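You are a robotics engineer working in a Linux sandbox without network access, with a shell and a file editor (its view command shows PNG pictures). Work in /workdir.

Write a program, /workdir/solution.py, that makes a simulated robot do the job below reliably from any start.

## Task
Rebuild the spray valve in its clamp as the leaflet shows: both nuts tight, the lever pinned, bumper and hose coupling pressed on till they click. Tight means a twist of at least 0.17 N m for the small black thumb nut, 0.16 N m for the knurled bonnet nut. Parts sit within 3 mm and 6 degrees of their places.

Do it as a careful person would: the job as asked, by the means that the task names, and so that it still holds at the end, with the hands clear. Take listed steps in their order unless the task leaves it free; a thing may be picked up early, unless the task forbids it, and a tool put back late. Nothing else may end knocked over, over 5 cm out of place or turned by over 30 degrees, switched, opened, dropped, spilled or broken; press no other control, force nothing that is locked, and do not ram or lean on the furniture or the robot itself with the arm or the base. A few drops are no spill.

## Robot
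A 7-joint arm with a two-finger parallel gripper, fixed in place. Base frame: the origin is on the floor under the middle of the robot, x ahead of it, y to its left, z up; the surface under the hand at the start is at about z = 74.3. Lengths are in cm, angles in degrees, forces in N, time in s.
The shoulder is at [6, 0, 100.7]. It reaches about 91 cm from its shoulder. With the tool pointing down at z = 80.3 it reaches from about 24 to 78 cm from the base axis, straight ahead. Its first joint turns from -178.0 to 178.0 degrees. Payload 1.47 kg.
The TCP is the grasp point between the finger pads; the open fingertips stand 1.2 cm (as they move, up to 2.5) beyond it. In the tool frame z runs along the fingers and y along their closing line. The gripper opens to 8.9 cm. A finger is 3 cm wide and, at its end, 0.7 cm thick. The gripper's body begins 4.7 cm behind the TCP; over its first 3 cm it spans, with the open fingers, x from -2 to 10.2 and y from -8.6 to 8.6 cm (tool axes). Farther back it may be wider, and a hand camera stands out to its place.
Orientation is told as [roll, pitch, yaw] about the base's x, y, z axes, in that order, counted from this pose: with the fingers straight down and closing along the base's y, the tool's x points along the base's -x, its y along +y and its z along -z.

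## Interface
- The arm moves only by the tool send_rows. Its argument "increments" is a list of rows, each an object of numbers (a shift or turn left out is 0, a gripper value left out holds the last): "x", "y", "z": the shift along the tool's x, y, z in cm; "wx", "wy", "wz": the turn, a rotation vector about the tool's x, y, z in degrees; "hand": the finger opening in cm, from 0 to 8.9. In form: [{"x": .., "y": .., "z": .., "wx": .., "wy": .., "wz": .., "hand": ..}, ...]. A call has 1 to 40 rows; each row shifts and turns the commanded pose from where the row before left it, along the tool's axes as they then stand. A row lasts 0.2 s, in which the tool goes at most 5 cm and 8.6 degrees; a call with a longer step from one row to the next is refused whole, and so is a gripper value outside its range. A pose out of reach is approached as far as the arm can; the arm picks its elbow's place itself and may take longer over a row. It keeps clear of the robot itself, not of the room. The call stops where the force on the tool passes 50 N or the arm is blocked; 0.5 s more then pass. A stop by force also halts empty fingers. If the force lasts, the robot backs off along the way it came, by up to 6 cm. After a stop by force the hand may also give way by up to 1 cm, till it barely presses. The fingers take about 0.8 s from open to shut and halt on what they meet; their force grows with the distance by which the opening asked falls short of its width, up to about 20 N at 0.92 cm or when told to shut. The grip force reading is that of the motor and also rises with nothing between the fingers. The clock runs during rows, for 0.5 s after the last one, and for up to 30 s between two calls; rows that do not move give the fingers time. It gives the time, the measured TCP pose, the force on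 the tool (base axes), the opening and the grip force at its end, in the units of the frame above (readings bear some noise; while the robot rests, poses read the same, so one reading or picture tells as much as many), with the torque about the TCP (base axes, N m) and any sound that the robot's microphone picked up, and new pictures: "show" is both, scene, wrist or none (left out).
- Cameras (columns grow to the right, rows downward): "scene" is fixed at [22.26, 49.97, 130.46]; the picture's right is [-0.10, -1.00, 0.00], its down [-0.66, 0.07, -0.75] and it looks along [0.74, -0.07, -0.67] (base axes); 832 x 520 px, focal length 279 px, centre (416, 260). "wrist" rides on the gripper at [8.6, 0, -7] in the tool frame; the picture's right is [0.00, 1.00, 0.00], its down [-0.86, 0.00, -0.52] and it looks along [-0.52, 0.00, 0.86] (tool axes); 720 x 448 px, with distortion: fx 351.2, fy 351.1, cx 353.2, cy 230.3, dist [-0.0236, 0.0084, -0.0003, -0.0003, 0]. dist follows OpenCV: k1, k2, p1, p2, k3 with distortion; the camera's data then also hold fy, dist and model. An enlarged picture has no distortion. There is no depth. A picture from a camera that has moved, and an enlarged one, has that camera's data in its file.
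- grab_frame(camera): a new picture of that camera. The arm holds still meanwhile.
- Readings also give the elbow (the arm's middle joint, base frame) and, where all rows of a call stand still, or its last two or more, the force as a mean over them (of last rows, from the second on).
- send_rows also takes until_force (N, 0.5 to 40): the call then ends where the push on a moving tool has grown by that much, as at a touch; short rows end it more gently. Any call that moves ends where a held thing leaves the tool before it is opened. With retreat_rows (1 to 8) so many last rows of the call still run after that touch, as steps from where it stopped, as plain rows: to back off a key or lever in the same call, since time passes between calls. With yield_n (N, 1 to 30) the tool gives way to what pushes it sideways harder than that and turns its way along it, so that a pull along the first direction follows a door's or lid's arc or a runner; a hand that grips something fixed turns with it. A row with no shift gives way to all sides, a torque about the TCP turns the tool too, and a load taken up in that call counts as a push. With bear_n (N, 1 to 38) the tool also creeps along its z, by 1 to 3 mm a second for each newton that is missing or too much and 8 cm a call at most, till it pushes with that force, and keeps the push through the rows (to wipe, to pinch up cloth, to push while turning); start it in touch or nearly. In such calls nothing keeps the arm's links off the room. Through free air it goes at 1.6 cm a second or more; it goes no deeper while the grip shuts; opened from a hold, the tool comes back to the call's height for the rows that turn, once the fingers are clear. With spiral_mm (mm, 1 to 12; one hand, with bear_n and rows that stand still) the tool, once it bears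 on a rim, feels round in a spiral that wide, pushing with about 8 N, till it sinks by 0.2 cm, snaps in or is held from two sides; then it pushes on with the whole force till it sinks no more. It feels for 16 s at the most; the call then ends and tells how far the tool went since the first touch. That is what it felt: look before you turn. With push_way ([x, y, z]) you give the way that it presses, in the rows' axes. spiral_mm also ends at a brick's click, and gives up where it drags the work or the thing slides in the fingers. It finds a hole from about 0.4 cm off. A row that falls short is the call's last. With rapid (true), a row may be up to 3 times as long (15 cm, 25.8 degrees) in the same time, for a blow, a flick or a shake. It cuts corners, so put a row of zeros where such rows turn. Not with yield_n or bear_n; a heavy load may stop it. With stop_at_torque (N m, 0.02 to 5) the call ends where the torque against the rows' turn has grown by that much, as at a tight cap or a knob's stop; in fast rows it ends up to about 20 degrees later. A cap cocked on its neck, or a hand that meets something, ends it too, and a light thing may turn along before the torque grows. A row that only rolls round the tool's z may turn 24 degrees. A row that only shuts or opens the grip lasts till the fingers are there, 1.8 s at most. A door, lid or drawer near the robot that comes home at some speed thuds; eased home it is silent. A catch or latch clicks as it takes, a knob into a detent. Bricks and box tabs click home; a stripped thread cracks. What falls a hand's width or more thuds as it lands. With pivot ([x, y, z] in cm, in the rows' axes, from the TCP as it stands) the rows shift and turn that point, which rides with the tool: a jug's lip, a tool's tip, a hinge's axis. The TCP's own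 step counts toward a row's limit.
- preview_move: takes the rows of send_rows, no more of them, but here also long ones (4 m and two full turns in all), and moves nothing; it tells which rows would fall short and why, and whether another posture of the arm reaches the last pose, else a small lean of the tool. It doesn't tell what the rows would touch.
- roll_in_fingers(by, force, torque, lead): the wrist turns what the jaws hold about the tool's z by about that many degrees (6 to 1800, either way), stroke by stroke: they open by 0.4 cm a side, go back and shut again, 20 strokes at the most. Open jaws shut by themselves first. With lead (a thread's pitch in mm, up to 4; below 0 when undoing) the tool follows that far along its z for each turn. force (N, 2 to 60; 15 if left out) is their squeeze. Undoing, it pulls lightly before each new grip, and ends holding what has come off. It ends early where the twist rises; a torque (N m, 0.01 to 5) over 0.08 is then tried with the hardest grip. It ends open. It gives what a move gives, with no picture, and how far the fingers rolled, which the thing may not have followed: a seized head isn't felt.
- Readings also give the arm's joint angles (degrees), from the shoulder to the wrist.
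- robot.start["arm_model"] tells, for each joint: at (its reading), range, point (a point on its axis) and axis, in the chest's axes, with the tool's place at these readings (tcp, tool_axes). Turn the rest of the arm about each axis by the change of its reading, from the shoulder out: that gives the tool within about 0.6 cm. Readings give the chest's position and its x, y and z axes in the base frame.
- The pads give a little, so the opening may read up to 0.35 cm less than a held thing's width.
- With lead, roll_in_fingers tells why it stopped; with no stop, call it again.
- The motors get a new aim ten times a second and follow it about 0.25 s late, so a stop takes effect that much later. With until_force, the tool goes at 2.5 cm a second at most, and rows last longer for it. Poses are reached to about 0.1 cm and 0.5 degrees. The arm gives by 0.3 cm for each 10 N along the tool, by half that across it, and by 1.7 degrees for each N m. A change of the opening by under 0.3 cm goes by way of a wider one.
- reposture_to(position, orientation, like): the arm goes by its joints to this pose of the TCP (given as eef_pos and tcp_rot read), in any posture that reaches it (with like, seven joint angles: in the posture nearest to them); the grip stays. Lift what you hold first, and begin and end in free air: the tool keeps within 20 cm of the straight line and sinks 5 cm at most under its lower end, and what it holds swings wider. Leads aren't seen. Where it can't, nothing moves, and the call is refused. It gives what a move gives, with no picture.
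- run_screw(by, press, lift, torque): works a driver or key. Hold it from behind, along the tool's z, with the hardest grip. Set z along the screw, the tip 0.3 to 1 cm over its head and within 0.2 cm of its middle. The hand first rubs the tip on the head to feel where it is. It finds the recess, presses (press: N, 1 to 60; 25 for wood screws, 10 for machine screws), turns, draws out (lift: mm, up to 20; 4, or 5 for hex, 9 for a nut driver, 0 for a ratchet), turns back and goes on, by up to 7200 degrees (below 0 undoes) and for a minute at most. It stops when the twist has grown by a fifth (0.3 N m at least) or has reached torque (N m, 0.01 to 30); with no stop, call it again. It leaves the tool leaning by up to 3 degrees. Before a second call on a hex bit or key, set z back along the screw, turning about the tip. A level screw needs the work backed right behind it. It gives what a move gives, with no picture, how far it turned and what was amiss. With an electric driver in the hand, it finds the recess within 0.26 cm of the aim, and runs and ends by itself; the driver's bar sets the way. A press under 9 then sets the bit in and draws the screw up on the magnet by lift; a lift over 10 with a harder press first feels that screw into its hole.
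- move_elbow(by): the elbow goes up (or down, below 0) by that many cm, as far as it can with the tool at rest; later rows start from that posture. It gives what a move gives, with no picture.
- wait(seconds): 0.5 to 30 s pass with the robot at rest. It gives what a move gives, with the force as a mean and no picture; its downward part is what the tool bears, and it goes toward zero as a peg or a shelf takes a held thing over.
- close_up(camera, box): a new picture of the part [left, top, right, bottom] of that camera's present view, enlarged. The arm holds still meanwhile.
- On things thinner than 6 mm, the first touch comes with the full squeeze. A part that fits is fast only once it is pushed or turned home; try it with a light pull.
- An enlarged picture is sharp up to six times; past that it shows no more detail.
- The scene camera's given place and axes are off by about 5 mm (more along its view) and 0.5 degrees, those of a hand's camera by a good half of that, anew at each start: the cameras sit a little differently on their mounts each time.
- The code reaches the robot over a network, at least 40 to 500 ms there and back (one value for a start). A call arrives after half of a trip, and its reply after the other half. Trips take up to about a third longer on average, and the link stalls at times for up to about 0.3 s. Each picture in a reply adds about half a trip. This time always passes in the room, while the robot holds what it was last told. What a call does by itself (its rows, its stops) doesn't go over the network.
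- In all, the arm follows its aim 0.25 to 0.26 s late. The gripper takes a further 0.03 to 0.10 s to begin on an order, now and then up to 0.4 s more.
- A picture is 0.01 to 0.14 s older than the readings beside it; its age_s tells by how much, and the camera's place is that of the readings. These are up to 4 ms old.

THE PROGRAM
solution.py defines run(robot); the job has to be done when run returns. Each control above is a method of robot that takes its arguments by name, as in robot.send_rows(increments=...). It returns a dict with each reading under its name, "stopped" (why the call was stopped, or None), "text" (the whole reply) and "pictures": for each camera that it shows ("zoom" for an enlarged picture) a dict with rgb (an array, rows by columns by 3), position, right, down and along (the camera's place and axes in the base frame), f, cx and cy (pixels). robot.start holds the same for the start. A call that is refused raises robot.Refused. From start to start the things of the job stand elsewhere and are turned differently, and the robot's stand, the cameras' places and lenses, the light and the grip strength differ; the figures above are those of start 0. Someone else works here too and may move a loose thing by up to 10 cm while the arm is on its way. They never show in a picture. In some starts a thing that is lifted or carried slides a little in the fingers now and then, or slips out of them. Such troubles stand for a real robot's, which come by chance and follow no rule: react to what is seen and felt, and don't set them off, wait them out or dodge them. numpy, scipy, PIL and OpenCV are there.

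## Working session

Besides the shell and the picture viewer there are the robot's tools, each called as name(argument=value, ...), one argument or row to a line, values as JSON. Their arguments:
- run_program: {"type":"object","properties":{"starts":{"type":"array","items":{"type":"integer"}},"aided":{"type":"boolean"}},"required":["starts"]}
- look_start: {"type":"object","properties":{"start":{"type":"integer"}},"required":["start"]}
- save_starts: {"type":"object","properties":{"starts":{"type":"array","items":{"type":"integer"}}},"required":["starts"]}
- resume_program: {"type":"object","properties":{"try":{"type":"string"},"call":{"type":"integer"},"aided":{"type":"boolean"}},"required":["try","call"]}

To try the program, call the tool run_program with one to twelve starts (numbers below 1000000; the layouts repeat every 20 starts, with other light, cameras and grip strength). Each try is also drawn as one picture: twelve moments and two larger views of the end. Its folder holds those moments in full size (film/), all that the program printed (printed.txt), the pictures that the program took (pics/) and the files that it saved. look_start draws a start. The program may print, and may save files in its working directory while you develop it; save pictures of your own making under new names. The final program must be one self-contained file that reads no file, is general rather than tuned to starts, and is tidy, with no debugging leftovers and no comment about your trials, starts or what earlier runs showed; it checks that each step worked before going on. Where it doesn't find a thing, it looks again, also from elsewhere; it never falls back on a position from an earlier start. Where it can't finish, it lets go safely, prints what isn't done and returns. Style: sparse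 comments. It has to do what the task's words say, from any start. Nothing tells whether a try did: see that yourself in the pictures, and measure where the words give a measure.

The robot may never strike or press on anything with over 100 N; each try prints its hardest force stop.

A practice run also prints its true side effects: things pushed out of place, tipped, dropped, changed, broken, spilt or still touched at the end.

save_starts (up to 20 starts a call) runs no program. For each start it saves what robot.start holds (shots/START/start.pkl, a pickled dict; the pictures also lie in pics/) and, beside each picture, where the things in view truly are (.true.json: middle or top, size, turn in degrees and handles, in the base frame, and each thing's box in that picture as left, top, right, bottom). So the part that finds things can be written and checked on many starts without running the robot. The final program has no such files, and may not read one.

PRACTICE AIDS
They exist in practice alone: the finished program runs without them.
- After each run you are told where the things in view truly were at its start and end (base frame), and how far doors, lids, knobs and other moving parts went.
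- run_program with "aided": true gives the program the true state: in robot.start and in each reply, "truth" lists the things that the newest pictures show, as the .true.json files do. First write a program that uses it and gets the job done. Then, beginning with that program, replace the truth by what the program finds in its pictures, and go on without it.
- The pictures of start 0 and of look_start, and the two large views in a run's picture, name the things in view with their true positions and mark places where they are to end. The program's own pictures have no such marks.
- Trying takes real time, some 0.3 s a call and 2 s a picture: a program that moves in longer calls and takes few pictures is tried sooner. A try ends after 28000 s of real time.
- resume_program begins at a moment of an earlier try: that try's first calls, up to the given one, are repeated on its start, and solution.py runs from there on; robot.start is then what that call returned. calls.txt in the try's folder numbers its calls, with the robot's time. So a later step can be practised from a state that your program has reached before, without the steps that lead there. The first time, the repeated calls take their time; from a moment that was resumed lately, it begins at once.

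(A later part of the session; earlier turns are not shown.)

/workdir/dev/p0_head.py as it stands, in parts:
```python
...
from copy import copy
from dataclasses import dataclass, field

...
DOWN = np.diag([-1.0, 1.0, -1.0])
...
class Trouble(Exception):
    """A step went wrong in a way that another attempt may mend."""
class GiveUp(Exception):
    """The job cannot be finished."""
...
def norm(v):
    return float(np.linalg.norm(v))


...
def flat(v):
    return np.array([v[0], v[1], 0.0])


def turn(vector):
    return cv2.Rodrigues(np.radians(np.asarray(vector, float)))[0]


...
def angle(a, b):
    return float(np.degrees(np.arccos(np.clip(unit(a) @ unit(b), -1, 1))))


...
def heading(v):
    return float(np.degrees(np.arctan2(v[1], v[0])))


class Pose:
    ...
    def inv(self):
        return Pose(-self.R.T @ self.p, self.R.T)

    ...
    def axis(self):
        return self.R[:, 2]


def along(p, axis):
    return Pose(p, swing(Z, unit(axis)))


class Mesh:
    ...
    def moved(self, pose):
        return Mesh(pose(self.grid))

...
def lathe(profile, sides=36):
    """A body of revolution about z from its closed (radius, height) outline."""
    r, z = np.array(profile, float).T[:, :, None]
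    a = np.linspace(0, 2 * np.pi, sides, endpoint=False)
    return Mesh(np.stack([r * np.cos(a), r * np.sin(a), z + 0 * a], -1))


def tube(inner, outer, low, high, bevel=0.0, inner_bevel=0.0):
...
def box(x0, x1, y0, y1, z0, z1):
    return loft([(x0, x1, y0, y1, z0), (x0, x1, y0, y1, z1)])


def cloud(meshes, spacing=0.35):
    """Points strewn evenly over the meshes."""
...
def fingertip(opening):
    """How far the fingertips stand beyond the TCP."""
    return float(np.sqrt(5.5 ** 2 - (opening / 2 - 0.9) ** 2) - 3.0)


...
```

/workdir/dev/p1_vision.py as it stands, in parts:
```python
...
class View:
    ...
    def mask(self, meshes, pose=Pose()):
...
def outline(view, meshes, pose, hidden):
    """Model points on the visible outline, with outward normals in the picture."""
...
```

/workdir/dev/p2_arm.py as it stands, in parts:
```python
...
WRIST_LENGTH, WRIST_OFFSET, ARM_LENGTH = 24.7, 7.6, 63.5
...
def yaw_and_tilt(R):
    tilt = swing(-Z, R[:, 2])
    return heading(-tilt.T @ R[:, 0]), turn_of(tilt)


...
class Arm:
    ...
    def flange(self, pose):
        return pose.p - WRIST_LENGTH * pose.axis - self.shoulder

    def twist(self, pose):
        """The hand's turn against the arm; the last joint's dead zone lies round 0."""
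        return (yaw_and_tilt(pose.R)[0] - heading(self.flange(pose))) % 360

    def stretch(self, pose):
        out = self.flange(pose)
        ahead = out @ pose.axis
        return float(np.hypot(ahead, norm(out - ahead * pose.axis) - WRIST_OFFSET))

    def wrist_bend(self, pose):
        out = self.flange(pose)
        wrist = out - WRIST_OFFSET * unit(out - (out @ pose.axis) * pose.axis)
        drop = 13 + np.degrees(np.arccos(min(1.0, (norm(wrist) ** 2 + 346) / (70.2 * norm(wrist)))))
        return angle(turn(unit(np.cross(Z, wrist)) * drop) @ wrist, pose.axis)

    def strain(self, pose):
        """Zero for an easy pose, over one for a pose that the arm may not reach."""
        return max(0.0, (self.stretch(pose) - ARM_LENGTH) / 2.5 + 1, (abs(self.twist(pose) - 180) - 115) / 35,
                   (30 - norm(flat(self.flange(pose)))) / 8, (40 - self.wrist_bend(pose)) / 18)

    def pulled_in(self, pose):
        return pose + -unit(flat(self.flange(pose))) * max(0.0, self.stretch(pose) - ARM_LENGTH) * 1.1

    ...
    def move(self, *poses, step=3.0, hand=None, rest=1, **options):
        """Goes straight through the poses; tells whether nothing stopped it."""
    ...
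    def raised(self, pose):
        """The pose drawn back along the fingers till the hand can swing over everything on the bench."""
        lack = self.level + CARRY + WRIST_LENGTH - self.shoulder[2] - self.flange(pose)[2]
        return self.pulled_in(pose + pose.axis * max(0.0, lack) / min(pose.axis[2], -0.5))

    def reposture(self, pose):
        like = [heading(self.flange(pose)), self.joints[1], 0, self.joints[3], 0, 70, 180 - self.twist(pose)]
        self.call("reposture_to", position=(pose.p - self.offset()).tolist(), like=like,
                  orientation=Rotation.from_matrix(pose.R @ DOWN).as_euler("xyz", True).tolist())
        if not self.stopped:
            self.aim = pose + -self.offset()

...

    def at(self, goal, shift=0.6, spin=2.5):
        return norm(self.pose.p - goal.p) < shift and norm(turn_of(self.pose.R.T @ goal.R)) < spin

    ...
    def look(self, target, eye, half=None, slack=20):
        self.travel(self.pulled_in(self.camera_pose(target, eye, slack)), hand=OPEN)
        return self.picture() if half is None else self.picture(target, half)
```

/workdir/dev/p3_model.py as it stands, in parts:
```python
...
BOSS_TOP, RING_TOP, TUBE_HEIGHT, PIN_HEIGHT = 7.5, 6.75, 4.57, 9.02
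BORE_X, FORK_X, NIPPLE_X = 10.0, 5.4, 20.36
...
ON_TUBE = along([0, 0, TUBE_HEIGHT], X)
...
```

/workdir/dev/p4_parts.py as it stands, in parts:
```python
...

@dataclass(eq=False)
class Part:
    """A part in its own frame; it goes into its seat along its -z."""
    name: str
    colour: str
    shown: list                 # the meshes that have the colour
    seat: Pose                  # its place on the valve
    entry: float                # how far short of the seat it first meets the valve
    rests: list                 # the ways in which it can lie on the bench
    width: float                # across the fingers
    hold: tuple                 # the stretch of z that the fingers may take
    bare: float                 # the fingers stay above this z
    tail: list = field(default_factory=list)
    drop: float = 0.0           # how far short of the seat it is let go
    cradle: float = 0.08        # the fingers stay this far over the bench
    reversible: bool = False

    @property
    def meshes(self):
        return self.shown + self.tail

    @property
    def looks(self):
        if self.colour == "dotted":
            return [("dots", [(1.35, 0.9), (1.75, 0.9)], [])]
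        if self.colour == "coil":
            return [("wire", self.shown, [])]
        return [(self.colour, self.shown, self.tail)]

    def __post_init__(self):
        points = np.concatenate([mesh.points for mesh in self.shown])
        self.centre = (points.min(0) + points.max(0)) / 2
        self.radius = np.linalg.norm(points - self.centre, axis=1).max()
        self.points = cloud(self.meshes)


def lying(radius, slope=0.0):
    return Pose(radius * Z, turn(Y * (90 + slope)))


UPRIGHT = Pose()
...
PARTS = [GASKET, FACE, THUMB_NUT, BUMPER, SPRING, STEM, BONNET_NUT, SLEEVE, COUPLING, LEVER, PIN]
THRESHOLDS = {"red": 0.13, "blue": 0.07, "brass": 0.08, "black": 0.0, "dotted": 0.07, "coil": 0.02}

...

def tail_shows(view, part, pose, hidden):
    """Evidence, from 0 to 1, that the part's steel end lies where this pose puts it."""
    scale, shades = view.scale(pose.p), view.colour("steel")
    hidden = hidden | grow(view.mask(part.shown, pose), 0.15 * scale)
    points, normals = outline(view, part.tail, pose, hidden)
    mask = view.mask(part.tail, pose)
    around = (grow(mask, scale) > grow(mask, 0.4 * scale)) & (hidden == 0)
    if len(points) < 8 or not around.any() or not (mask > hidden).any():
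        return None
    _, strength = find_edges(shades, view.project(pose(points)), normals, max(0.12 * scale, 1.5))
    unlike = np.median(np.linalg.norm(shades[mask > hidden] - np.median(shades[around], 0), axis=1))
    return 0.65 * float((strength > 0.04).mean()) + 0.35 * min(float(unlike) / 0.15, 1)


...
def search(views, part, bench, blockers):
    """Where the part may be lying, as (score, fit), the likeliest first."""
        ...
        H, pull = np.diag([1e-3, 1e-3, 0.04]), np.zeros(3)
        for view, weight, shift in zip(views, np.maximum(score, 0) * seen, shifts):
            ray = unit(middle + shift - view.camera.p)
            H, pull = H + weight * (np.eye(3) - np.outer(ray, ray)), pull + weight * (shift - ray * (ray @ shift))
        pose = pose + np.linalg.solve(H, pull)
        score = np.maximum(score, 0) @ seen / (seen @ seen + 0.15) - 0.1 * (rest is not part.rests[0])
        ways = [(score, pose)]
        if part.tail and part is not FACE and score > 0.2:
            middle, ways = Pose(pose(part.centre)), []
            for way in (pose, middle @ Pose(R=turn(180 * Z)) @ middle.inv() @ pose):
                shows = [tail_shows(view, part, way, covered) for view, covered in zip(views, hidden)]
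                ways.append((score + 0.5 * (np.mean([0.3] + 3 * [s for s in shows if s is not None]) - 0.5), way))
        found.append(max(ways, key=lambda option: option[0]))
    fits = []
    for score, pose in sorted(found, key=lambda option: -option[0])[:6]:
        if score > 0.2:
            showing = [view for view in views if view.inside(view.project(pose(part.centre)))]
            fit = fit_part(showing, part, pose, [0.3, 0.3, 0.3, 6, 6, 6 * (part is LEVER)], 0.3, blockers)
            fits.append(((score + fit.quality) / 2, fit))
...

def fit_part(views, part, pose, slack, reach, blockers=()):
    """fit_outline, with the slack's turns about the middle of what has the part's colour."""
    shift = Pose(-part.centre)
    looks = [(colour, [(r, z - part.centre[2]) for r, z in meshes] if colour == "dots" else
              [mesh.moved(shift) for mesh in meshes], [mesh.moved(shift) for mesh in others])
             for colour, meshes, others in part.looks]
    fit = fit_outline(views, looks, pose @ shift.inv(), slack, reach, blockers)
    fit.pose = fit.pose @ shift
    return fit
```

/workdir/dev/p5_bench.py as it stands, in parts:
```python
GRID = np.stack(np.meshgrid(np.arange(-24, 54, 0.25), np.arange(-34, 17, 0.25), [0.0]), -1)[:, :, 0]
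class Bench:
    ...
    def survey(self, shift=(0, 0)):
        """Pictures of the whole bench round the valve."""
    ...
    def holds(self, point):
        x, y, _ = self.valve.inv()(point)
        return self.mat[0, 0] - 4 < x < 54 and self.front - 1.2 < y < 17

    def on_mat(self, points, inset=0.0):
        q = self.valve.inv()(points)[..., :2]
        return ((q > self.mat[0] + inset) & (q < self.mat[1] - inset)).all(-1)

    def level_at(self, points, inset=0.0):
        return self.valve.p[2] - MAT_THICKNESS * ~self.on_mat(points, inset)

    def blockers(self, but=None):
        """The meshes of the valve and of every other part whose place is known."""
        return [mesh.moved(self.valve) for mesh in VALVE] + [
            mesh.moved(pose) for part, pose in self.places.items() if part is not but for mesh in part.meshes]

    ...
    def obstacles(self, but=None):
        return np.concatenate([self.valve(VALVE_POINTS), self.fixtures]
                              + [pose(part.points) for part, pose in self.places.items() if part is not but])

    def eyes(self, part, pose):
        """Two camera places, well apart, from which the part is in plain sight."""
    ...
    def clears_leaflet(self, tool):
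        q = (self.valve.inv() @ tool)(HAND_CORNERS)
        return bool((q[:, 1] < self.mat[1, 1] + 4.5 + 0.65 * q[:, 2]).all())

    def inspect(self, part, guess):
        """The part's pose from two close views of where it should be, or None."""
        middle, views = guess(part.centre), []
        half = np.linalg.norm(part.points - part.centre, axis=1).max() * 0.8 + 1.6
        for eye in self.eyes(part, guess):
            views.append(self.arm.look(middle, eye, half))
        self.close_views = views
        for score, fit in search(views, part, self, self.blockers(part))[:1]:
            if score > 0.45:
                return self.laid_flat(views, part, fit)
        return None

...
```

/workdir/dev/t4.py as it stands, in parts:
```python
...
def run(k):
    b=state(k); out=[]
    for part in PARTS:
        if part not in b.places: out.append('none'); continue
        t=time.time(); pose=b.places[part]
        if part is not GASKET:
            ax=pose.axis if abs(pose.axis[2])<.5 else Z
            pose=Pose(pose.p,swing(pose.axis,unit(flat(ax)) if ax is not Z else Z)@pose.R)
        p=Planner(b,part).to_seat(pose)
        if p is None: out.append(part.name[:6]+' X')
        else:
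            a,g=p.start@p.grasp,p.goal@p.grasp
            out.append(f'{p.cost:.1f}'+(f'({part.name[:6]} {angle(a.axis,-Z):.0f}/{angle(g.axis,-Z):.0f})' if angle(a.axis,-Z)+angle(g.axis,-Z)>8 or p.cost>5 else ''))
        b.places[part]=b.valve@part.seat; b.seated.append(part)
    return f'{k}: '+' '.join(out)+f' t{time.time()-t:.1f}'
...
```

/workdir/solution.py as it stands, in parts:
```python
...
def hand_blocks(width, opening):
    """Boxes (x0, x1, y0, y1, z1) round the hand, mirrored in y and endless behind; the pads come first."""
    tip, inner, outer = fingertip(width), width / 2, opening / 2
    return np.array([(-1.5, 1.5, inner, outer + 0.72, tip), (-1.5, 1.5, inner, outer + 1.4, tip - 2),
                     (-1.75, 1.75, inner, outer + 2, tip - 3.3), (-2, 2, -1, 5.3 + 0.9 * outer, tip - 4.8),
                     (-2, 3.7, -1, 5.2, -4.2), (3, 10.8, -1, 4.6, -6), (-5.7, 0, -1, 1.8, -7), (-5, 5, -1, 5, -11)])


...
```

View /workdir/pics/m.png

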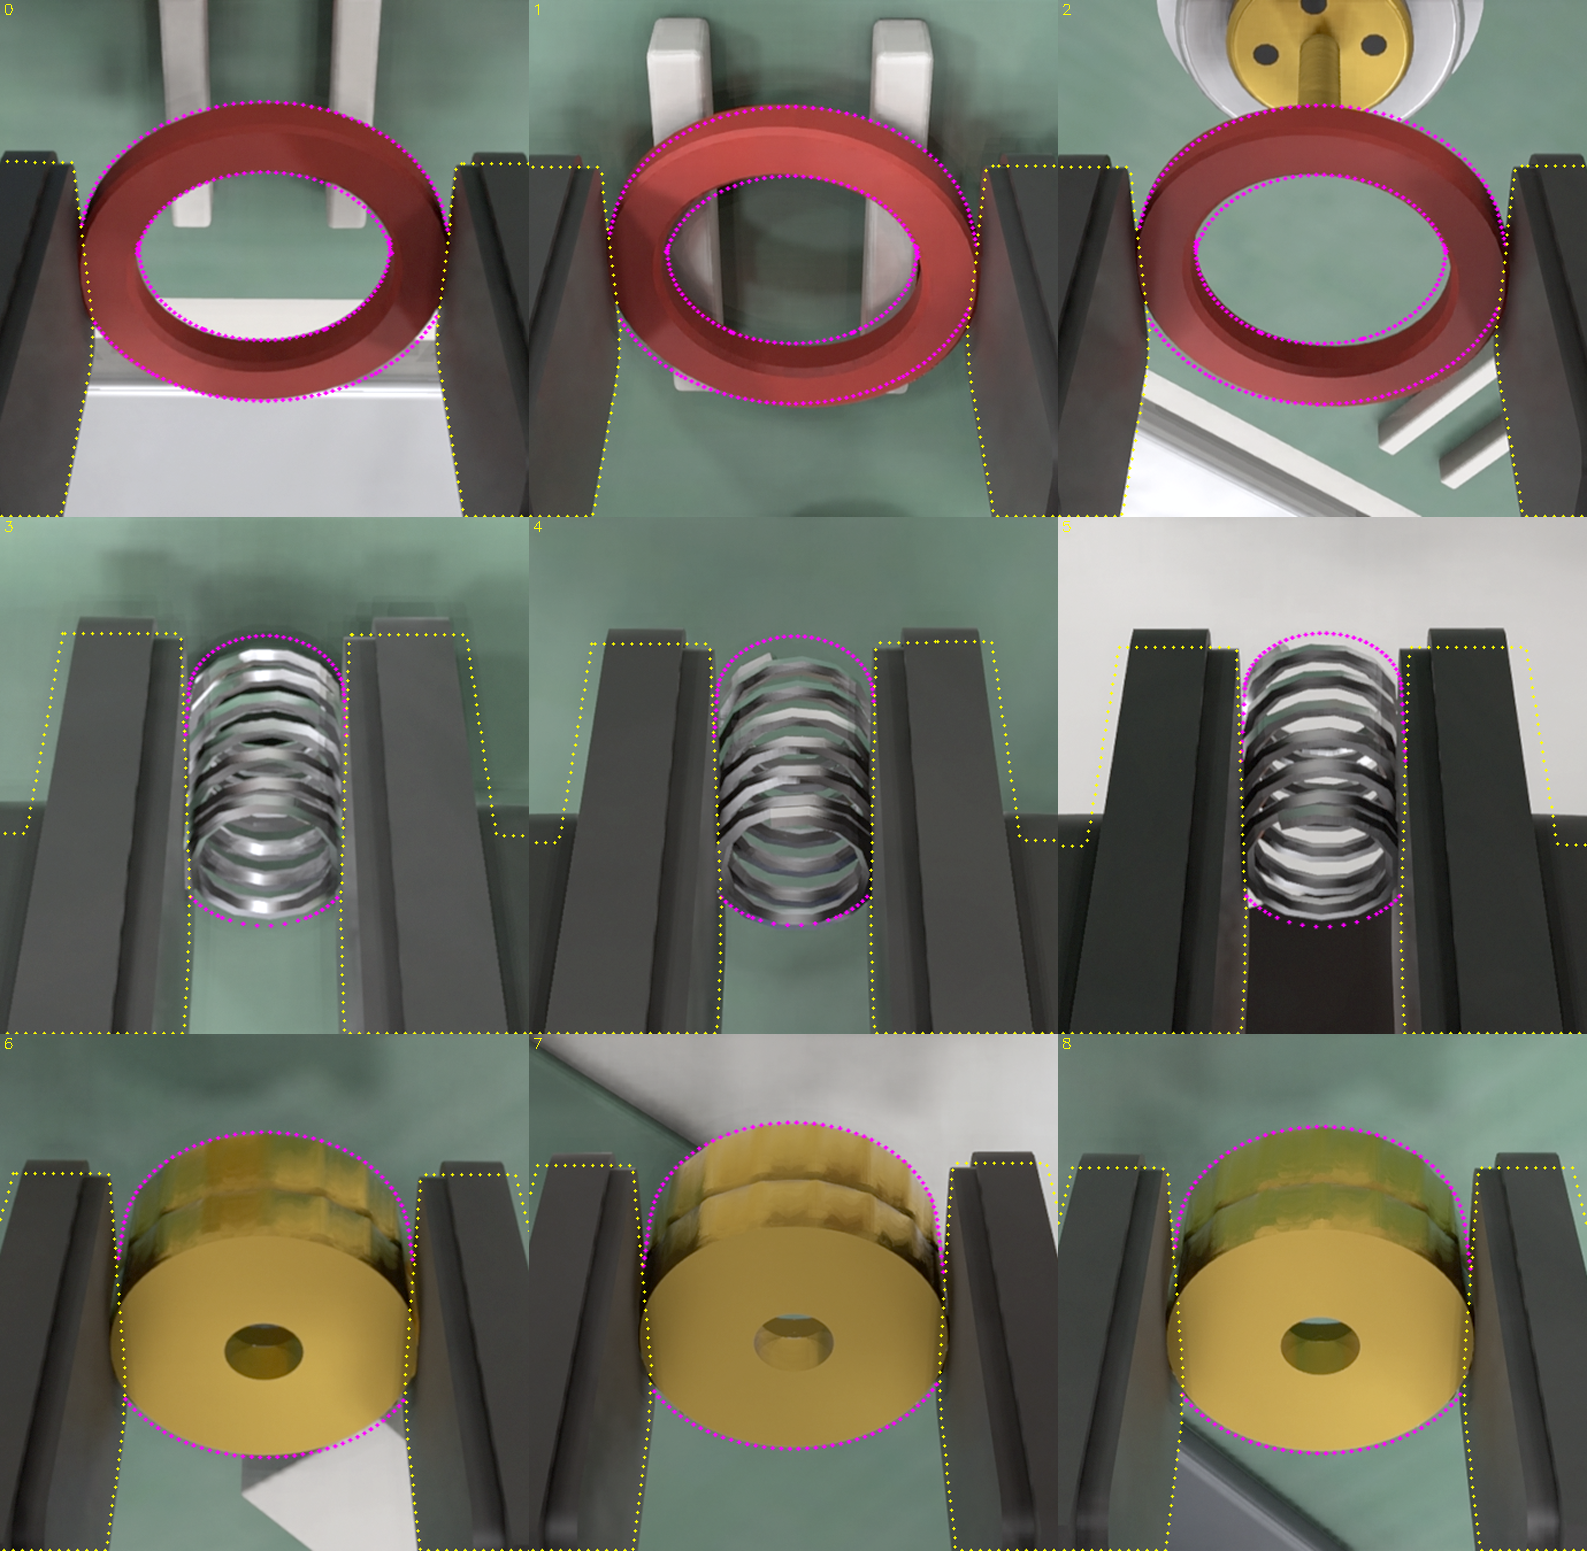

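```bash
cd /workdir/dev; python3 - <<'EOF'
s=open('p2_arm.py').read()
s=s.replace('''    def strain(self, pose):
        """Zero for an easy pose, over one for a pose that the arm may not reach."""
        return max(0.0, (self.stretch(pose) - ARM_LENGTH) / 2.5 + 1, (abs(self.twist(pose) - 180) - 115) / 35,
                   (30 - norm(flat(self.flange(pose)))) / 8, (40 - self.wrist_bend(pose)) / 18)
''','''    def strain(self, pose):
        """Zero for an easy pose, about one at the limits of the arm."""
        return max(0.0, (self.stretch(pose) - ARM_LENGTH) / 2.5 + 1, (abs(self.twist(pose) - 180) - 115) / 35,
                   (30 - norm(flat(self.flange(pose)))) / 8, min(1.0, (40 - self.wrist_bend(pose)) / 18))
''')
s=s.replace('''    def at(self, goal,''','''    def glide(self, goal):
        """Like travel, but slowly and keeping what is held level."""
        ends = []
        for pose in (self.raised(self.pose), self.raised(goal)):
            yaw = self.twist(pose) + heading(self.flange(pose))
            ends.append(np.r_[pose.p, yaw, turn(-Z * yaw) @ yaw_and_tilt(pose.R)[1]])
        change = abs(ends[1] - ends[0])
        count = int(max(norm(change[:3]) / 1.6, (change[3] + norm(change[4:])) / 6)) + 1
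        way = [self.pulled_in(Pose(q[:3], turn(Z * q[3]) @ turn(q[4:]) @ DOWN)) for q in np.linspace(*ends, count + 1)]
        if self.move(*way, step=2.0) and not self.at(way[-1]):
            self.reposture(way[-1])
        if self.stopped or not self.move(goal, step=2.0) or not self.at(goal):
            raise Trouble(f"the arm did not get there ({self.stopped})")

    def at(self, goal,''')
open('p2_arm.py','w').write(s)

s=open('p4_parts.py').read()
a=s.index("@dataclass(eq=False)"); b=s.index("THRESHOLDS =")
s=s[:a]+'''@dataclass
class Hold:
    """Where the fingers can take a part: its width along y, from low to high along z."""
    width: float
    low: float
    high: float
    x: float = 0.0


@dataclass(eq=False)
class Part:
    """A part in its own frame; it goes into its seat along its -z."""
    name: str
    colour: str
    shown: list                 # the meshes that have the colour
    rests: list                 # the ways in which it can lie on the bench
    holds: list                 # the first serves to seat it
    seat: Pose                  # its place on the valve
    entry: float                # how far short of the seat it first meets the valve
    bare: float                 # the fingers stay above this z
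    drop: float = 0.0           # how far short of the seat it is let go
    cradle: float = 0.08        # the fingers stay this far over the bench
    tail: list = field(default_factory=list)
    reversible: bool = False

    def __post_init__(self):
        points = np.concatenate([mesh.points for mesh in self.shown])
        self.centre = (points.min(0) + points.max(0)) / 2
        self.radius = np.linalg.norm(points - self.centre, axis=1).max()
        self.meshes = self.shown + self.tail
        self.points = cloud(self.meshes)
        self.extent = np.linalg.norm(self.points - self.centre, axis=1).max()
        self.looks = {"dotted": [("dots", [(1.35, 0.9), (1.75, 0.9)], [])],
                      "coil": [("wire", self.shown, [])]}.get(self.colour, [(self.colour, self.shown, self.tail)])


def lying(radius, slope=0.0):
    return Pose(radius * Z, turn(Y * (90 + slope)))


UPRIGHT = Pose()
GASKET = Part("gasket", "red", [tube(1.44, 2.1, 0, 0.47, 0.05, 0.08)], [UPRIGHT], [Hold(4.2, 0.05, 0.42)],
              Pose(7.03 * Z), entry=0.5, bare=0.07, drop=0.08)
FACE = Part("spray face", "dotted", [tube(1.1, 2.0, 0.88, 0.9)], [UPRIGHT], [Hold(4.2, 0, 0.9)],
            Pose(7.53 * Z), entry=1.85, bare=0.15, tail=[tube(0.34, 2.1, 0, 0.9)])
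THUMB_NUT = Part("thumb nut", "black", [tube(0, 1.215, 0, 1.18)], [UPRIGHT, lying(1.22)], [Hold(2.46, 0, 1.18)],
                 Pose(8.4 * Z), entry=0.95, bare=0.15, drop=0.59, reversible=True)
BUMPER = Part("bumper", "blue", [tube(2.21, 2.84, 0, 2.48, 0.05, 0.17)], [UPRIGHT, lying(2.85)], [Hold(5.68, 0, 2.48)],
              Pose(6.04 * Z), entry=2.4, bare=0.7, reversible=True)
SPRING = Part("spring", "coil", [tube(0, 0.59, 0.1, 1.72, 0.04)], [UPRIGHT, lying(0.6)], [Hold(1.2, 0, 1.8)],
              Pose([BORE_X, 0, 3.8]), entry=2.95, bare=0.9, drop=2.2, reversible=True)
STEM = Part("stem", "brass", [tube(0, 0.59, 0, 0.96, 0.07), tube(0, 0.29, 0.5, 2.8, 0.1)], [UPRIGHT, lying(0.59)],
            [Hold(0.58, 1.0, 2.7)], Pose([BORE_X, 0, 5.6]), entry=1.15, bare=1.35)
BONNET_NUT = Part("bonnet nut", "brass", [tube(0, 1.385, 0, 1.4)], [UPRIGHT, lying(1.4)], [Hold(2.8, 0, 1.4)],
                  Pose([BORE_X, 0, 6.0]), entry=2.4, bare=0.3, drop=0.43)
SLEEVE = Part("sleeve", "blue", [tube(0.85, 1.335, 0, 6.8)], [lying(1.34), UPRIGHT], [Hold(2.68, 1.9, 4.9)],
              ON_TUBE + 11.8 * X, entry=8.56, bare=0.5, cradle=0.9, reversible=True)
COUPLING = Part("coupling", "brass", [lathe([(0, 0), (1.18, 0), (1.18, 2.04), (0.9, 2.32), (0, 2.32)])],
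                [lying(1.18), UPRIGHT], [Hold(2.38, 0, 2.04)], ON_TUBE + 19.0 * X, entry=1.36, bare=0.1, cradle=0.7,
                tail=[tube(0, 0.68, 2.32, 3.12)])
EYE = -3.8 * X
LEVER = Part("lever", "blue", [box(2.25, 8.4, -0.8, 0.8, 0.3, 0.55)], [Pose(0.57 * Z)],
             [Hold(1.15, -0.55, 0.55), Hold(1.15, -0.55, 0.55, -3), Hold(1.6, 0.3, 0.55, 4), Hold(1.6, 0.3, 0.55, 7.5)],
             Pose([FORK_X, 0, PIN_HEIGHT]) + -EYE, entry=1.4, bare=-0.45,
             tail=[box(-3.4, 2.2, -0.56, 0.56, -0.55, 0.55), tube(0, 0.6, -0.56, 0.56).moved(along(EYE, Y))])
PIN = Part("pin", "red", [lathe([(0, 2.82), (0.59, 2.82), (0.59, 3.6), (0.49, 3.7), (0, 3.7)])],
           [lying(1.76), lying(0.3, -5.5)], [Hold(1.2, 2.82, 3.6)], along([FORK_X, 1.78, PIN_HEIGHT], -Y),
           entry=2.82, bare=2.9, tail=[tube(0, 0.3, 0, 2.82, 0.08)])
PIN_BLOCK = [box(-1.04, 1.76, -1.0, 1.0, -0.58, 2.62)]
PARTS = [GASKET, FACE, THUMB_NUT, BUMPER, SPRING, STEM, BONNET_NUT, SLEEVE, COUPLING, LEVER, PIN]
'''+s[b:]
s=s.replace('''def tail_shows(view, part, pose, hidden):
    """Evidence, from 0 to 1, that the part's steel end lies where this pose puts it."""''','''def tail_shows(view, part, tail, pose, hidden):
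    """Evidence, from 0 to 1, that the part's pale end lies where this pose puts it."""''')
s=s.replace("outline(view, part.tail, pose, hidden)","outline(view, tail, pose, hidden)").replace("mask = view.mask(part.tail, pose)","mask = view.mask(tail, pose)")
s=s.replace("middle, ways = Pose(pose(part.centre)), []","middle, ways = Pose(pose(part.centre)), []\n            tail = PIN_BLOCK if rest is PIN.rests[0] else part.tail")
s=s.replace("tail_shows(view, part, way, covered)","tail_shows(view, part, tail, way, covered)")
s=s.replace("def fit_part(views, part, pose, slack, reach, blockers=()):","def fit_part(views, part, pose, slack, reach, blockers=(), extra=()):")
s=s.replace("for colour, meshes, others in part.looks]","for colour, meshes, others in (*part.looks, *extra)]")
open('p4_parts.py','w').write(s)

s=open('p5_bench.py').read()
s=s.replace("half = np.linalg.norm(part.points - part.centre, axis=1).max() * 0.8 + 1.6","half = part.extent * 0.8 + 1.6")
s+='''
    def leads(self, part):
        """Places at which to look for the part, from ever wider searches."""
        last = self.places.pop(part, None)
        if last is not None:
            yield last
            middle = last(part.centre)
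            self.views = [self.arm.look(middle, eye + 4 * Z, slack=8) for eye in self.eyes(part, last)]
        for shift in (None, (0, 0), (4, 3), (-4, -3)):
            if shift:
                self.survey(shift)
                self.places.pop(part, None)
            for _, fit in search(self.views, part, self, self.blockers())[:3]:
                yield fit.pose

    def locate(self, part):
        for guess in self.leads(part):
            fit = self.inspect(part, guess)
            if fit:
                self.places[part] = fit.pose
                return fit.pose
        raise GiveUp(f"the {part.name} was not found")

    def free_spot(self, part, near):
        """A bare place on the mat, within easy reach, with room for the part and the hand."""
        points = self.valve(GRID[::4, ::4].reshape(-1, 3))
        points = points[self.on_mat(points, part.extent / 2 + 2.5)]
        room = cKDTree(self.obstacles(part)[:, :2]).query(points[:, :2])[0]
        reach = np.linalg.norm((points - self.arm.shoulder)[:, :2], axis=1)
        return points[np.argmax(np.minimum(room, part.extent + 5) - 0.03 * np.linalg.norm(points - near, axis=1)
                                - 0.3 * np.maximum(abs(reach - 52) - 10, 0))]
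'''
open('p5_bench.py','w').write(s)
EOF
cat > p6_grasp.py <<'EOF'
# ---------------------------------------------------------------- choosing a grasp

SPOTS = np.stack(np.meshgrid(np.arange(-26, 27) * 0.08, [0.0], np.arange(-2.0, 0.6, 0.04)), -1).reshape(-1, 3)
STEEPEST = 58


@dataclass
class Plan:
    cost: float
    start: Pose                 # the part where it lies, turned so that the fingers close along its y
    grasp: Pose                 # the tool in that frame
    width: float
    opening: float
    goal: Pose = None           # the part where it is to go, turned likewise


def cheapest(plans):
    return min((plan for plan in plans if plan and plan.cost < np.inf), key=lambda plan: plan.cost, default=None)


def hand_blocks(width, opening):
    """Boxes (x0, x1, y0, y1, z1) round the hand, mirrored in y and endless behind; the pads come first."""
    tip, inner, outer = fingertip(width), width / 2, opening / 2
    return np.array([(-1.5, 1.5, inner, outer + 0.72, tip), (-1.5, 1.5, inner, outer + 1.4, tip - 2),
                     (-1.75, 1.75, inner, outer + 2, tip - 3.3), (-2, 2, -1, 5.3 + 0.9 * outer, tip - 4.8),
                     (-2, 3.7, -1, 5.2, -4.2), (3, 10.8, -1, 4.6, -6), (-5.7, 0, -1, 1.8, -7), (-5, 5, -1, 5, -11)])


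def clearance(tool, blocks, points):
    x, y, z = tool.inv()(points).T[:, :, None]
    x0, x1, y0, y1, z1 = blocks.T
    y = abs(y)
    return float(np.maximum(np.maximum(np.maximum(x0 - x, x - x1), np.maximum(y0 - y, y - y1)), z - z1).min(initial=9))


def pad_corners(width):
    tip = fingertip(width)
    return np.array([(a * x, b * (width / 2 + y), tip - z) for a in (-1, 1) for b in (-1, 1) for y in (0, 0.72)
                     for x, z in ((1.2, 0), (1.5, 0.3), (1.5, 2))])


def pad_spots(hold, bare, R):
    """Places of the tool, turned by R in the part's frame, at which the pads hold it, with their costs.

    They come in three groups, each with the best first: anywhere on the pads, and near either edge.
    """
    middle, length = np.array([hold.x, 0, (hold.low + hold.high) / 2]), hold.high - hold.low
    x, _, z = (SPOTS[:, None] + np.linspace(-0.5, 0.5, 15)[:, None] * length * R[2]).T
    margin = np.minimum(np.minimum(1.5 - abs(x), -z), np.minimum((1.2 - abs(x) - z) / 1.41, 2.5 + z))
    overlap = np.clip(margin / 0.35, 0, 1).mean(0)
    places = middle - (SPOTS + fingertip(hold.width) * Z) @ R.T
    costs = -2 * np.log(overlap + 1e-6) + 0.4 * abs(SPOTS[:, 0]) - 0.2 * SPOTS[:, 2]
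    fine = (overlap * length > 0.1) & (places[:, 2] + (pad_corners(hold.width) @ R[2]).min() > bare - 0.02)
    for group in (fine, fine & (SPOTS[:, 0] > 0.9), fine & (SPOTS[:, 0] < -0.9)):
        order = np.argsort(costs[group])
        if len(order):
            yield places[group][order], costs[group][order]


def rolled(part, pose):
    return [pose @ Pose(R=turn(Z * roll)) for roll in range(0, 360, 360 if part is LEVER else 10)]


class Planner:
    """Weighs the ways to take a part and bring it somewhere, by reach, room and firmness."""

    def __init__(self, bench, part, shunned=()):
        self.bench, self.arm, self.part, self.shunned = bench, bench.arm, part, shunned
        self.points = bench.obstacles(part)

    def near(self, pose):
        points = self.points[np.linalg.norm(self.points - pose.p, axis=1) < 22]
        return points[np.unique(np.round(points / 0.3), axis=0, return_index=True)[1]]

    def reach_cost(self, tool):
        strain, tilt = self.arm.strain(tool), angle(tool.axis, -Z)
        if strain > 1.2 or tilt > STEEPEST or not self.bench.clears_leaflet(tool):
            return np.inf
        failures = sum(norm(tool.p - other.p) < 3 and np.trace(tool.R.T @ other.R) > 2.8 for other in self.shunned)
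        return 4 * strain ** 2 + tilt / 20 + 5 * failures

    def room_cost(self, tool, blocks, points):
        corners = [(x, side * y1, z1) for x0, x1, _, y1, z1 in blocks[-7:] for x in (x0, x1) for side in (-1, 1)]
        room = min(clearance(tool, blocks, points), tool(corners)[:, 2].min() - self.arm.level - 0.2)
        return np.inf if room < -0.1 else 3 * max(0.0, 1 - room / 0.8) ** 2 + 6 * max(0.0, 1 - room / 0.2)

    def picks(self, starts, hold, bare, R, points):
        corners, floor = pad_corners(hold.width) @ R.T, self.part.cradle - 0.02
        starts = [start for start in starts if angle(start.R @ R[:, 2], -Z) < STEEPEST]
        groups = list(pad_spots(hold, bare, R)) if starts else []
        for start in starts:
            for (places, costs), (gap, price) in product(groups, ((1.4, 0), (0.8, 0.6))):
                tips = start(corners + places[0])
                lowest = (tips[:, 2] - self.bench.level_at(tips, -0.2)).min() + (places - places[0]) @ start.R[2]
                k = np.argmax(lowest > floor)
                grasp = Pose(places[k], R)
                cost = costs[k] + price + self.reach_cost(start @ grasp)
                if lowest[k] > floor and cost < np.inf:
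                    room = self.room_cost(start @ grasp, hand_blocks(hold.width, hold.width + gap), points)
                    yield Plan(cost + room, start, grasp, hold.width, hold.width + gap)
                    if room == 0 and price == 0:
                        break

    def place(self, plan, goals, way, points, limit=np.inf):
        """The plan with the handiest of the goals, if that costs less than the limit."""
        blocks, best = hand_blocks(plan.width, plan.width + 0.9)[1:], None
        for goal in goals:
            tools = [goal @ (plan.grasp + shift) for shift in way]
            cost = plan.cost + max(self.reach_cost(tool) for tool in tools)
            if cost < limit:
                cost += max(self.room_cost(tool, blocks, points) for tool in tools)
                if cost < limit:
                    best, limit = replace(plan, cost=cost, goal=goal), cost
        return best

    def best(self, pose, goals, way, holds, bare):
        part, best = self.part, None
        starts = rolled(part, pose)
        if part.reversible and abs(pose.axis[2]) < 0.7:
            starts += rolled(part, pose @ Pose(2 * part.centre, turn(180 * Y)))
        here, there = self.near(pose), self.near(goals[0])
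        if part in (SLEEVE, COUPLING, PIN):
            here = here[(cKDTree(pose(part.points)).query(here)[0] > 2.0) | (here[:, 2] > self.arm.level + 3)]
        for hold, lean, back in product(holds, sorted(range(-135, 136, 5), key=abs), (0, 180)[:1 + (part is LEVER)]):
            R = turn(Z * back) @ DOWN @ turn(Y * lean)
            if min(angle(goal.R @ R[:, 2], -Z) for goal in goals) < STEEPEST:
                plans = sorted(self.picks(starts, hold, bare, R, here), key=lambda plan: plan.cost)
                for plan in plans[:3]:
                    best = self.place(plan, goals, way, there, best.cost if best else np.inf) or best
        return best

    def to_seat(self, pose):
        part = self.part
        way = part.drop * Z, (part.entry + 0.5) * Z
        return self.best(pose, rolled(part, self.bench.valve @ part.seat), way, part.holds[:1], part.bare)

    def on_bench(self, near, rests):
        """Poses of the part on a free spot."""
        part, spot = self.part, self.bench.free_spot(self.part, near)
        poses = [Pose(spot, turn(Z * yaw)) @ rest @ Pose(R=turn(Z * roll)) for rest in rests for yaw in range(0, 360, 20)
                 for roll in ((0, 180) if abs(rest.axis[2]) < 0.5 else (0,))]
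        return [pose + flat(spot - pose(part.points.mean(0))) for pose in poses]

    def to_bench(self, pose):
        part = self.part
        bare = {LEVER: LEVER.bare, PIN: PIN.bare}.get(part, 0.08)
        return self.best(pose, self.on_bench(pose.p, [part.rests[-(part is PIN)]]), [0 * Z], part.holds, bare)

    def way_out(self, plan):
        """The shortest sideways shift after which the part can be drawn up."""
        tool, body = plan.start @ plan.grasp, plan.start(self.part.points)
        if self.part is PIN and plan.start.p[2] > self.arm.level + 1.2:
            return 3.3 * plan.start.axis
        points = self.near(plan.start)
        points = points[points[:, 2] > body[:, 2].min() + 0.4]
        beside, above = cKDTree(points), cKDTree(points[points[:, 2] > body[:, 2].max() + 0.3])
        blocks = hand_blocks(plan.width, plan.width)
        for length, bearing in [(0, 0)] + list(product((1, 2, 4, 6, 8, 10), range(0, 360, 20))):
            way = turn(Z * bearing) @ X
            slide = [0.4 * Z + way * s for s in np.arange(1, length + 0.1, 0.5)]
            lift = [way * length - tool.axis * s for s in np.arange(0.5, 10, 0.4)]
            if (all(above.query(body + shift)[0].min() > 0.35 for shift in lift)
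                    and all(beside.query(body + shift)[0].min() > 0.35 and self.arm.strain(tool + shift) < 1.2
                            and clearance(tool + shift, blocks, points) > 0.1 for shift in slide)):
                return way * length + 0.4 * Z * (length > 0)
        return np.zeros(3)
EOF
sed -i 's/^from dataclasses import dataclass, field/from dataclasses import dataclass, field, replace\nfrom itertools import product/' p0_head.py
python3 - <<'EOF'
s=open('/workdir/dev/t4.py').read()
s=s.replace("p=Planner(b,part).to_seat(pose)","pl=Planner(b,part); p=pl.to_seat(pose); tag=''\n        if p is None or p.cost>9: tag='R%.0f:'%(p.cost if p else 99); p=pl.to_bench(pose)\n        if p is not None and norm(pl.way_out(p))>0 and part is not PIN: tag+='W%.0f:'%norm(pl.way_out(p))")
s=s.replace("out.append(f'{p.cost:.1f}'","out.append(tag+f'{p.cost:.1f}'").replace(">8 or p.cost>5",">25 or p.cost>4 or tag")
open('/workdir/dev/t4.py','w').write(s)
EOF
rm -rf st; time OPENBLAS_NUM_THREADS=1 timeout 570 python3 t4.py
```

```text
real	9m30.085s
user	0m0.697s
sys	0m0.182s
```

```bash
ps aux --sort=-%cpu | head -8; free -m; cd /workdir/dev; ls -la; wc -l p*.py
```

```text
USER       PID %CPU %MEM    VSZ   RSS TTY      STAT START   TIME COMMAND
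agent     2020 20.0  0.1   7112  4204 ?        R    18:07   0:00 ps aux --sort=-%cpu
root         1  0.4  0.3  67240 12532 ?        S<Ll 16:43   0:22 /process_api --firecracker-init --addr 0.0.0.0:2024 --max-ws-buffer-size 32768 --block-local-connections --log-vsock-port 5002 --control-vsock-port 5001 --listen-vsock-port 2024 --tcp-readiness-only --auth-required
root      2001  0.3  0.0      0     0 ?        I    17:57   0:01 [kdamond.0]
root        41  0.1  0.0      0     0 ?        SN   16:43   0:08 [khugepaged]
root      1599  0.0  0.0      0     0 ?        I    17:25   0:00 [kworker/1:0-virtio_vsock]
               total        used        free      shared  buff/cache   available
Mem:            3991         344        3515          13         351        3647
Swap:              0           0           0
total 264
drwxr-xr-x 3 agent agent  4096 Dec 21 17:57 .
drwxr-xr-x 7 agent agent  4096 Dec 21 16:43 ..
-rw-r--r-- 1 agent agent  2560 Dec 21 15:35 ba1.py
-rw-r--r-- 1 agent agent  3506 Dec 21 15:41 base0.py
-rw-r--r-- 1 agent agent  1072 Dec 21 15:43 c1.py
-rw-r--r-- 1 agent agent   916 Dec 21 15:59 c2.py
-rw-r--r-- 1 agent agent   459 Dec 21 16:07 d1.py
-rw-r--r-- 1 agent agent   690 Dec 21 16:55 d2.py
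-rw-r--r-- 1 agent agent   906 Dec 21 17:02 d3.py
-rw-r--r-- 1 agent agent  2110 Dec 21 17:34 d4.py
-rw-r--r-- 1 agent agent   864 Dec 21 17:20 d5.py
-rw-r--r-- 1 agent agent  3581 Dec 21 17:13 dbg.py
-rw-r--r-- 1 agent agent   508 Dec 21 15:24 e1.py
-rw-r--r-- 1 agent agent   599 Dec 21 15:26 e2.py
-rw-r--r-- 1 agent agent  1518 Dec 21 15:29 e3.py
-rw-r--r-- 1 agent agent   781 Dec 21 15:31 e4.py
-rw-r--r-- 1 agent agent  1473 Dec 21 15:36 e5.py
-rw-r--r-- 1 agent agent  1475 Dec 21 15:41 e6.py
-rw-r--r-- 1 agent agent  1335 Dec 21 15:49 e7.py
-rw-r--r-- 1 agent agent  1235 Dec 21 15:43 g1.py
-rwxr-xr-x 1 agent agent   457 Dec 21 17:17 lg.sh
-rw-r--r-- 1 agent agent  2886 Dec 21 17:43 lib.py
-rw-r--r-- 1 agent agent   348 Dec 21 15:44 m1.py
-rw-r--r-- 1 agent agent   742 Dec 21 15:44 m2.py
-rw-r--r-- 1 agent agent  1936 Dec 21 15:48 m3.py
-rw-r--r-- 1 agent agent  2279 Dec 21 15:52 m4.py
-rw-r--r-- 1 agent agent  1068 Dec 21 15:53 m5.py
-rw-r--r-- 1 agent agent  2568 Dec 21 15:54 m6.py
-rw-r--r-- 1 agent agent  1164 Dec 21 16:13 m7.py
-rw-r--r-- 1 agent agent  1266 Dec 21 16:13 m8.py
-rw-r--r-- 1 agent agent   750 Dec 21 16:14 m9.py
-rw-r--r-- 1 agent agent  2218 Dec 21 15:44 meas.py
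-rwxr-xr-x 1 agent agent   327 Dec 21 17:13 mk.sh
-rw-r--r-- 1 agent agent   598 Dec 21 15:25 mont.py
-rw-r--r-- 1 agent agent  6435 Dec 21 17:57 p0_head.py
-rw-r--r-- 1 agent agent 11780 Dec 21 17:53 p1_vision.py
-rw-r--r-- 1 agent agent  9443 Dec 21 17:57 p2_arm.py
-rw-r--r-- 1 agent agent  5016 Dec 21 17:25 p3_model.py
-rw-r--r-- 1 agent agent 10511 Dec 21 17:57 p4_parts.py
-rw-r--r-- 1 agent agent 11680 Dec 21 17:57 p5_bench.py
-rw-r--r-- 1 agent agent  8897 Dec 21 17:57 p6_grasp.py
-rw-r--r-- 1 agent agent  2843 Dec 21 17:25 p7_job.py
drwxr-xr-x 2 agent agent  4096 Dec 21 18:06 st
-rw-r--r-- 1 agent agent  1041 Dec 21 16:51 t1.py
-rw-r--r-- 1 agent agent   419 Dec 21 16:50 t2.py
-rw-r--r-- 1 agent agent  1011 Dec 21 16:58 t3.py
-rw-r--r-- 1 agent agent  1529 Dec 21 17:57 t4.py
-rw-r--r-- 1 agent agent   255 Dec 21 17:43 t5.py
-rw-r--r-- 1 agent agent   717 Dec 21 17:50 t6.py
-rw-r--r-- 1 agent agent   709 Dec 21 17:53 t7.py
-rw-r--r-- 1 agent agent   408 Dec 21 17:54 t8.py
-rw-r--r-- 1 agent agent   675 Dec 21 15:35 view.py
-rw-r--r-- 1 agent agent   264 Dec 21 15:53 x1.npy
-rw-r--r-- 1 agent agent   264 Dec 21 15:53 x6.npy
  184 p0_head.py
  241 p1_vision.py
  208 p2_arm.py
   96 p3_model.py
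  177 p4_parts.py
  225 p5_bench.py
  166 p6_grasp.py
   65 p7_job.py
 1362 total
```

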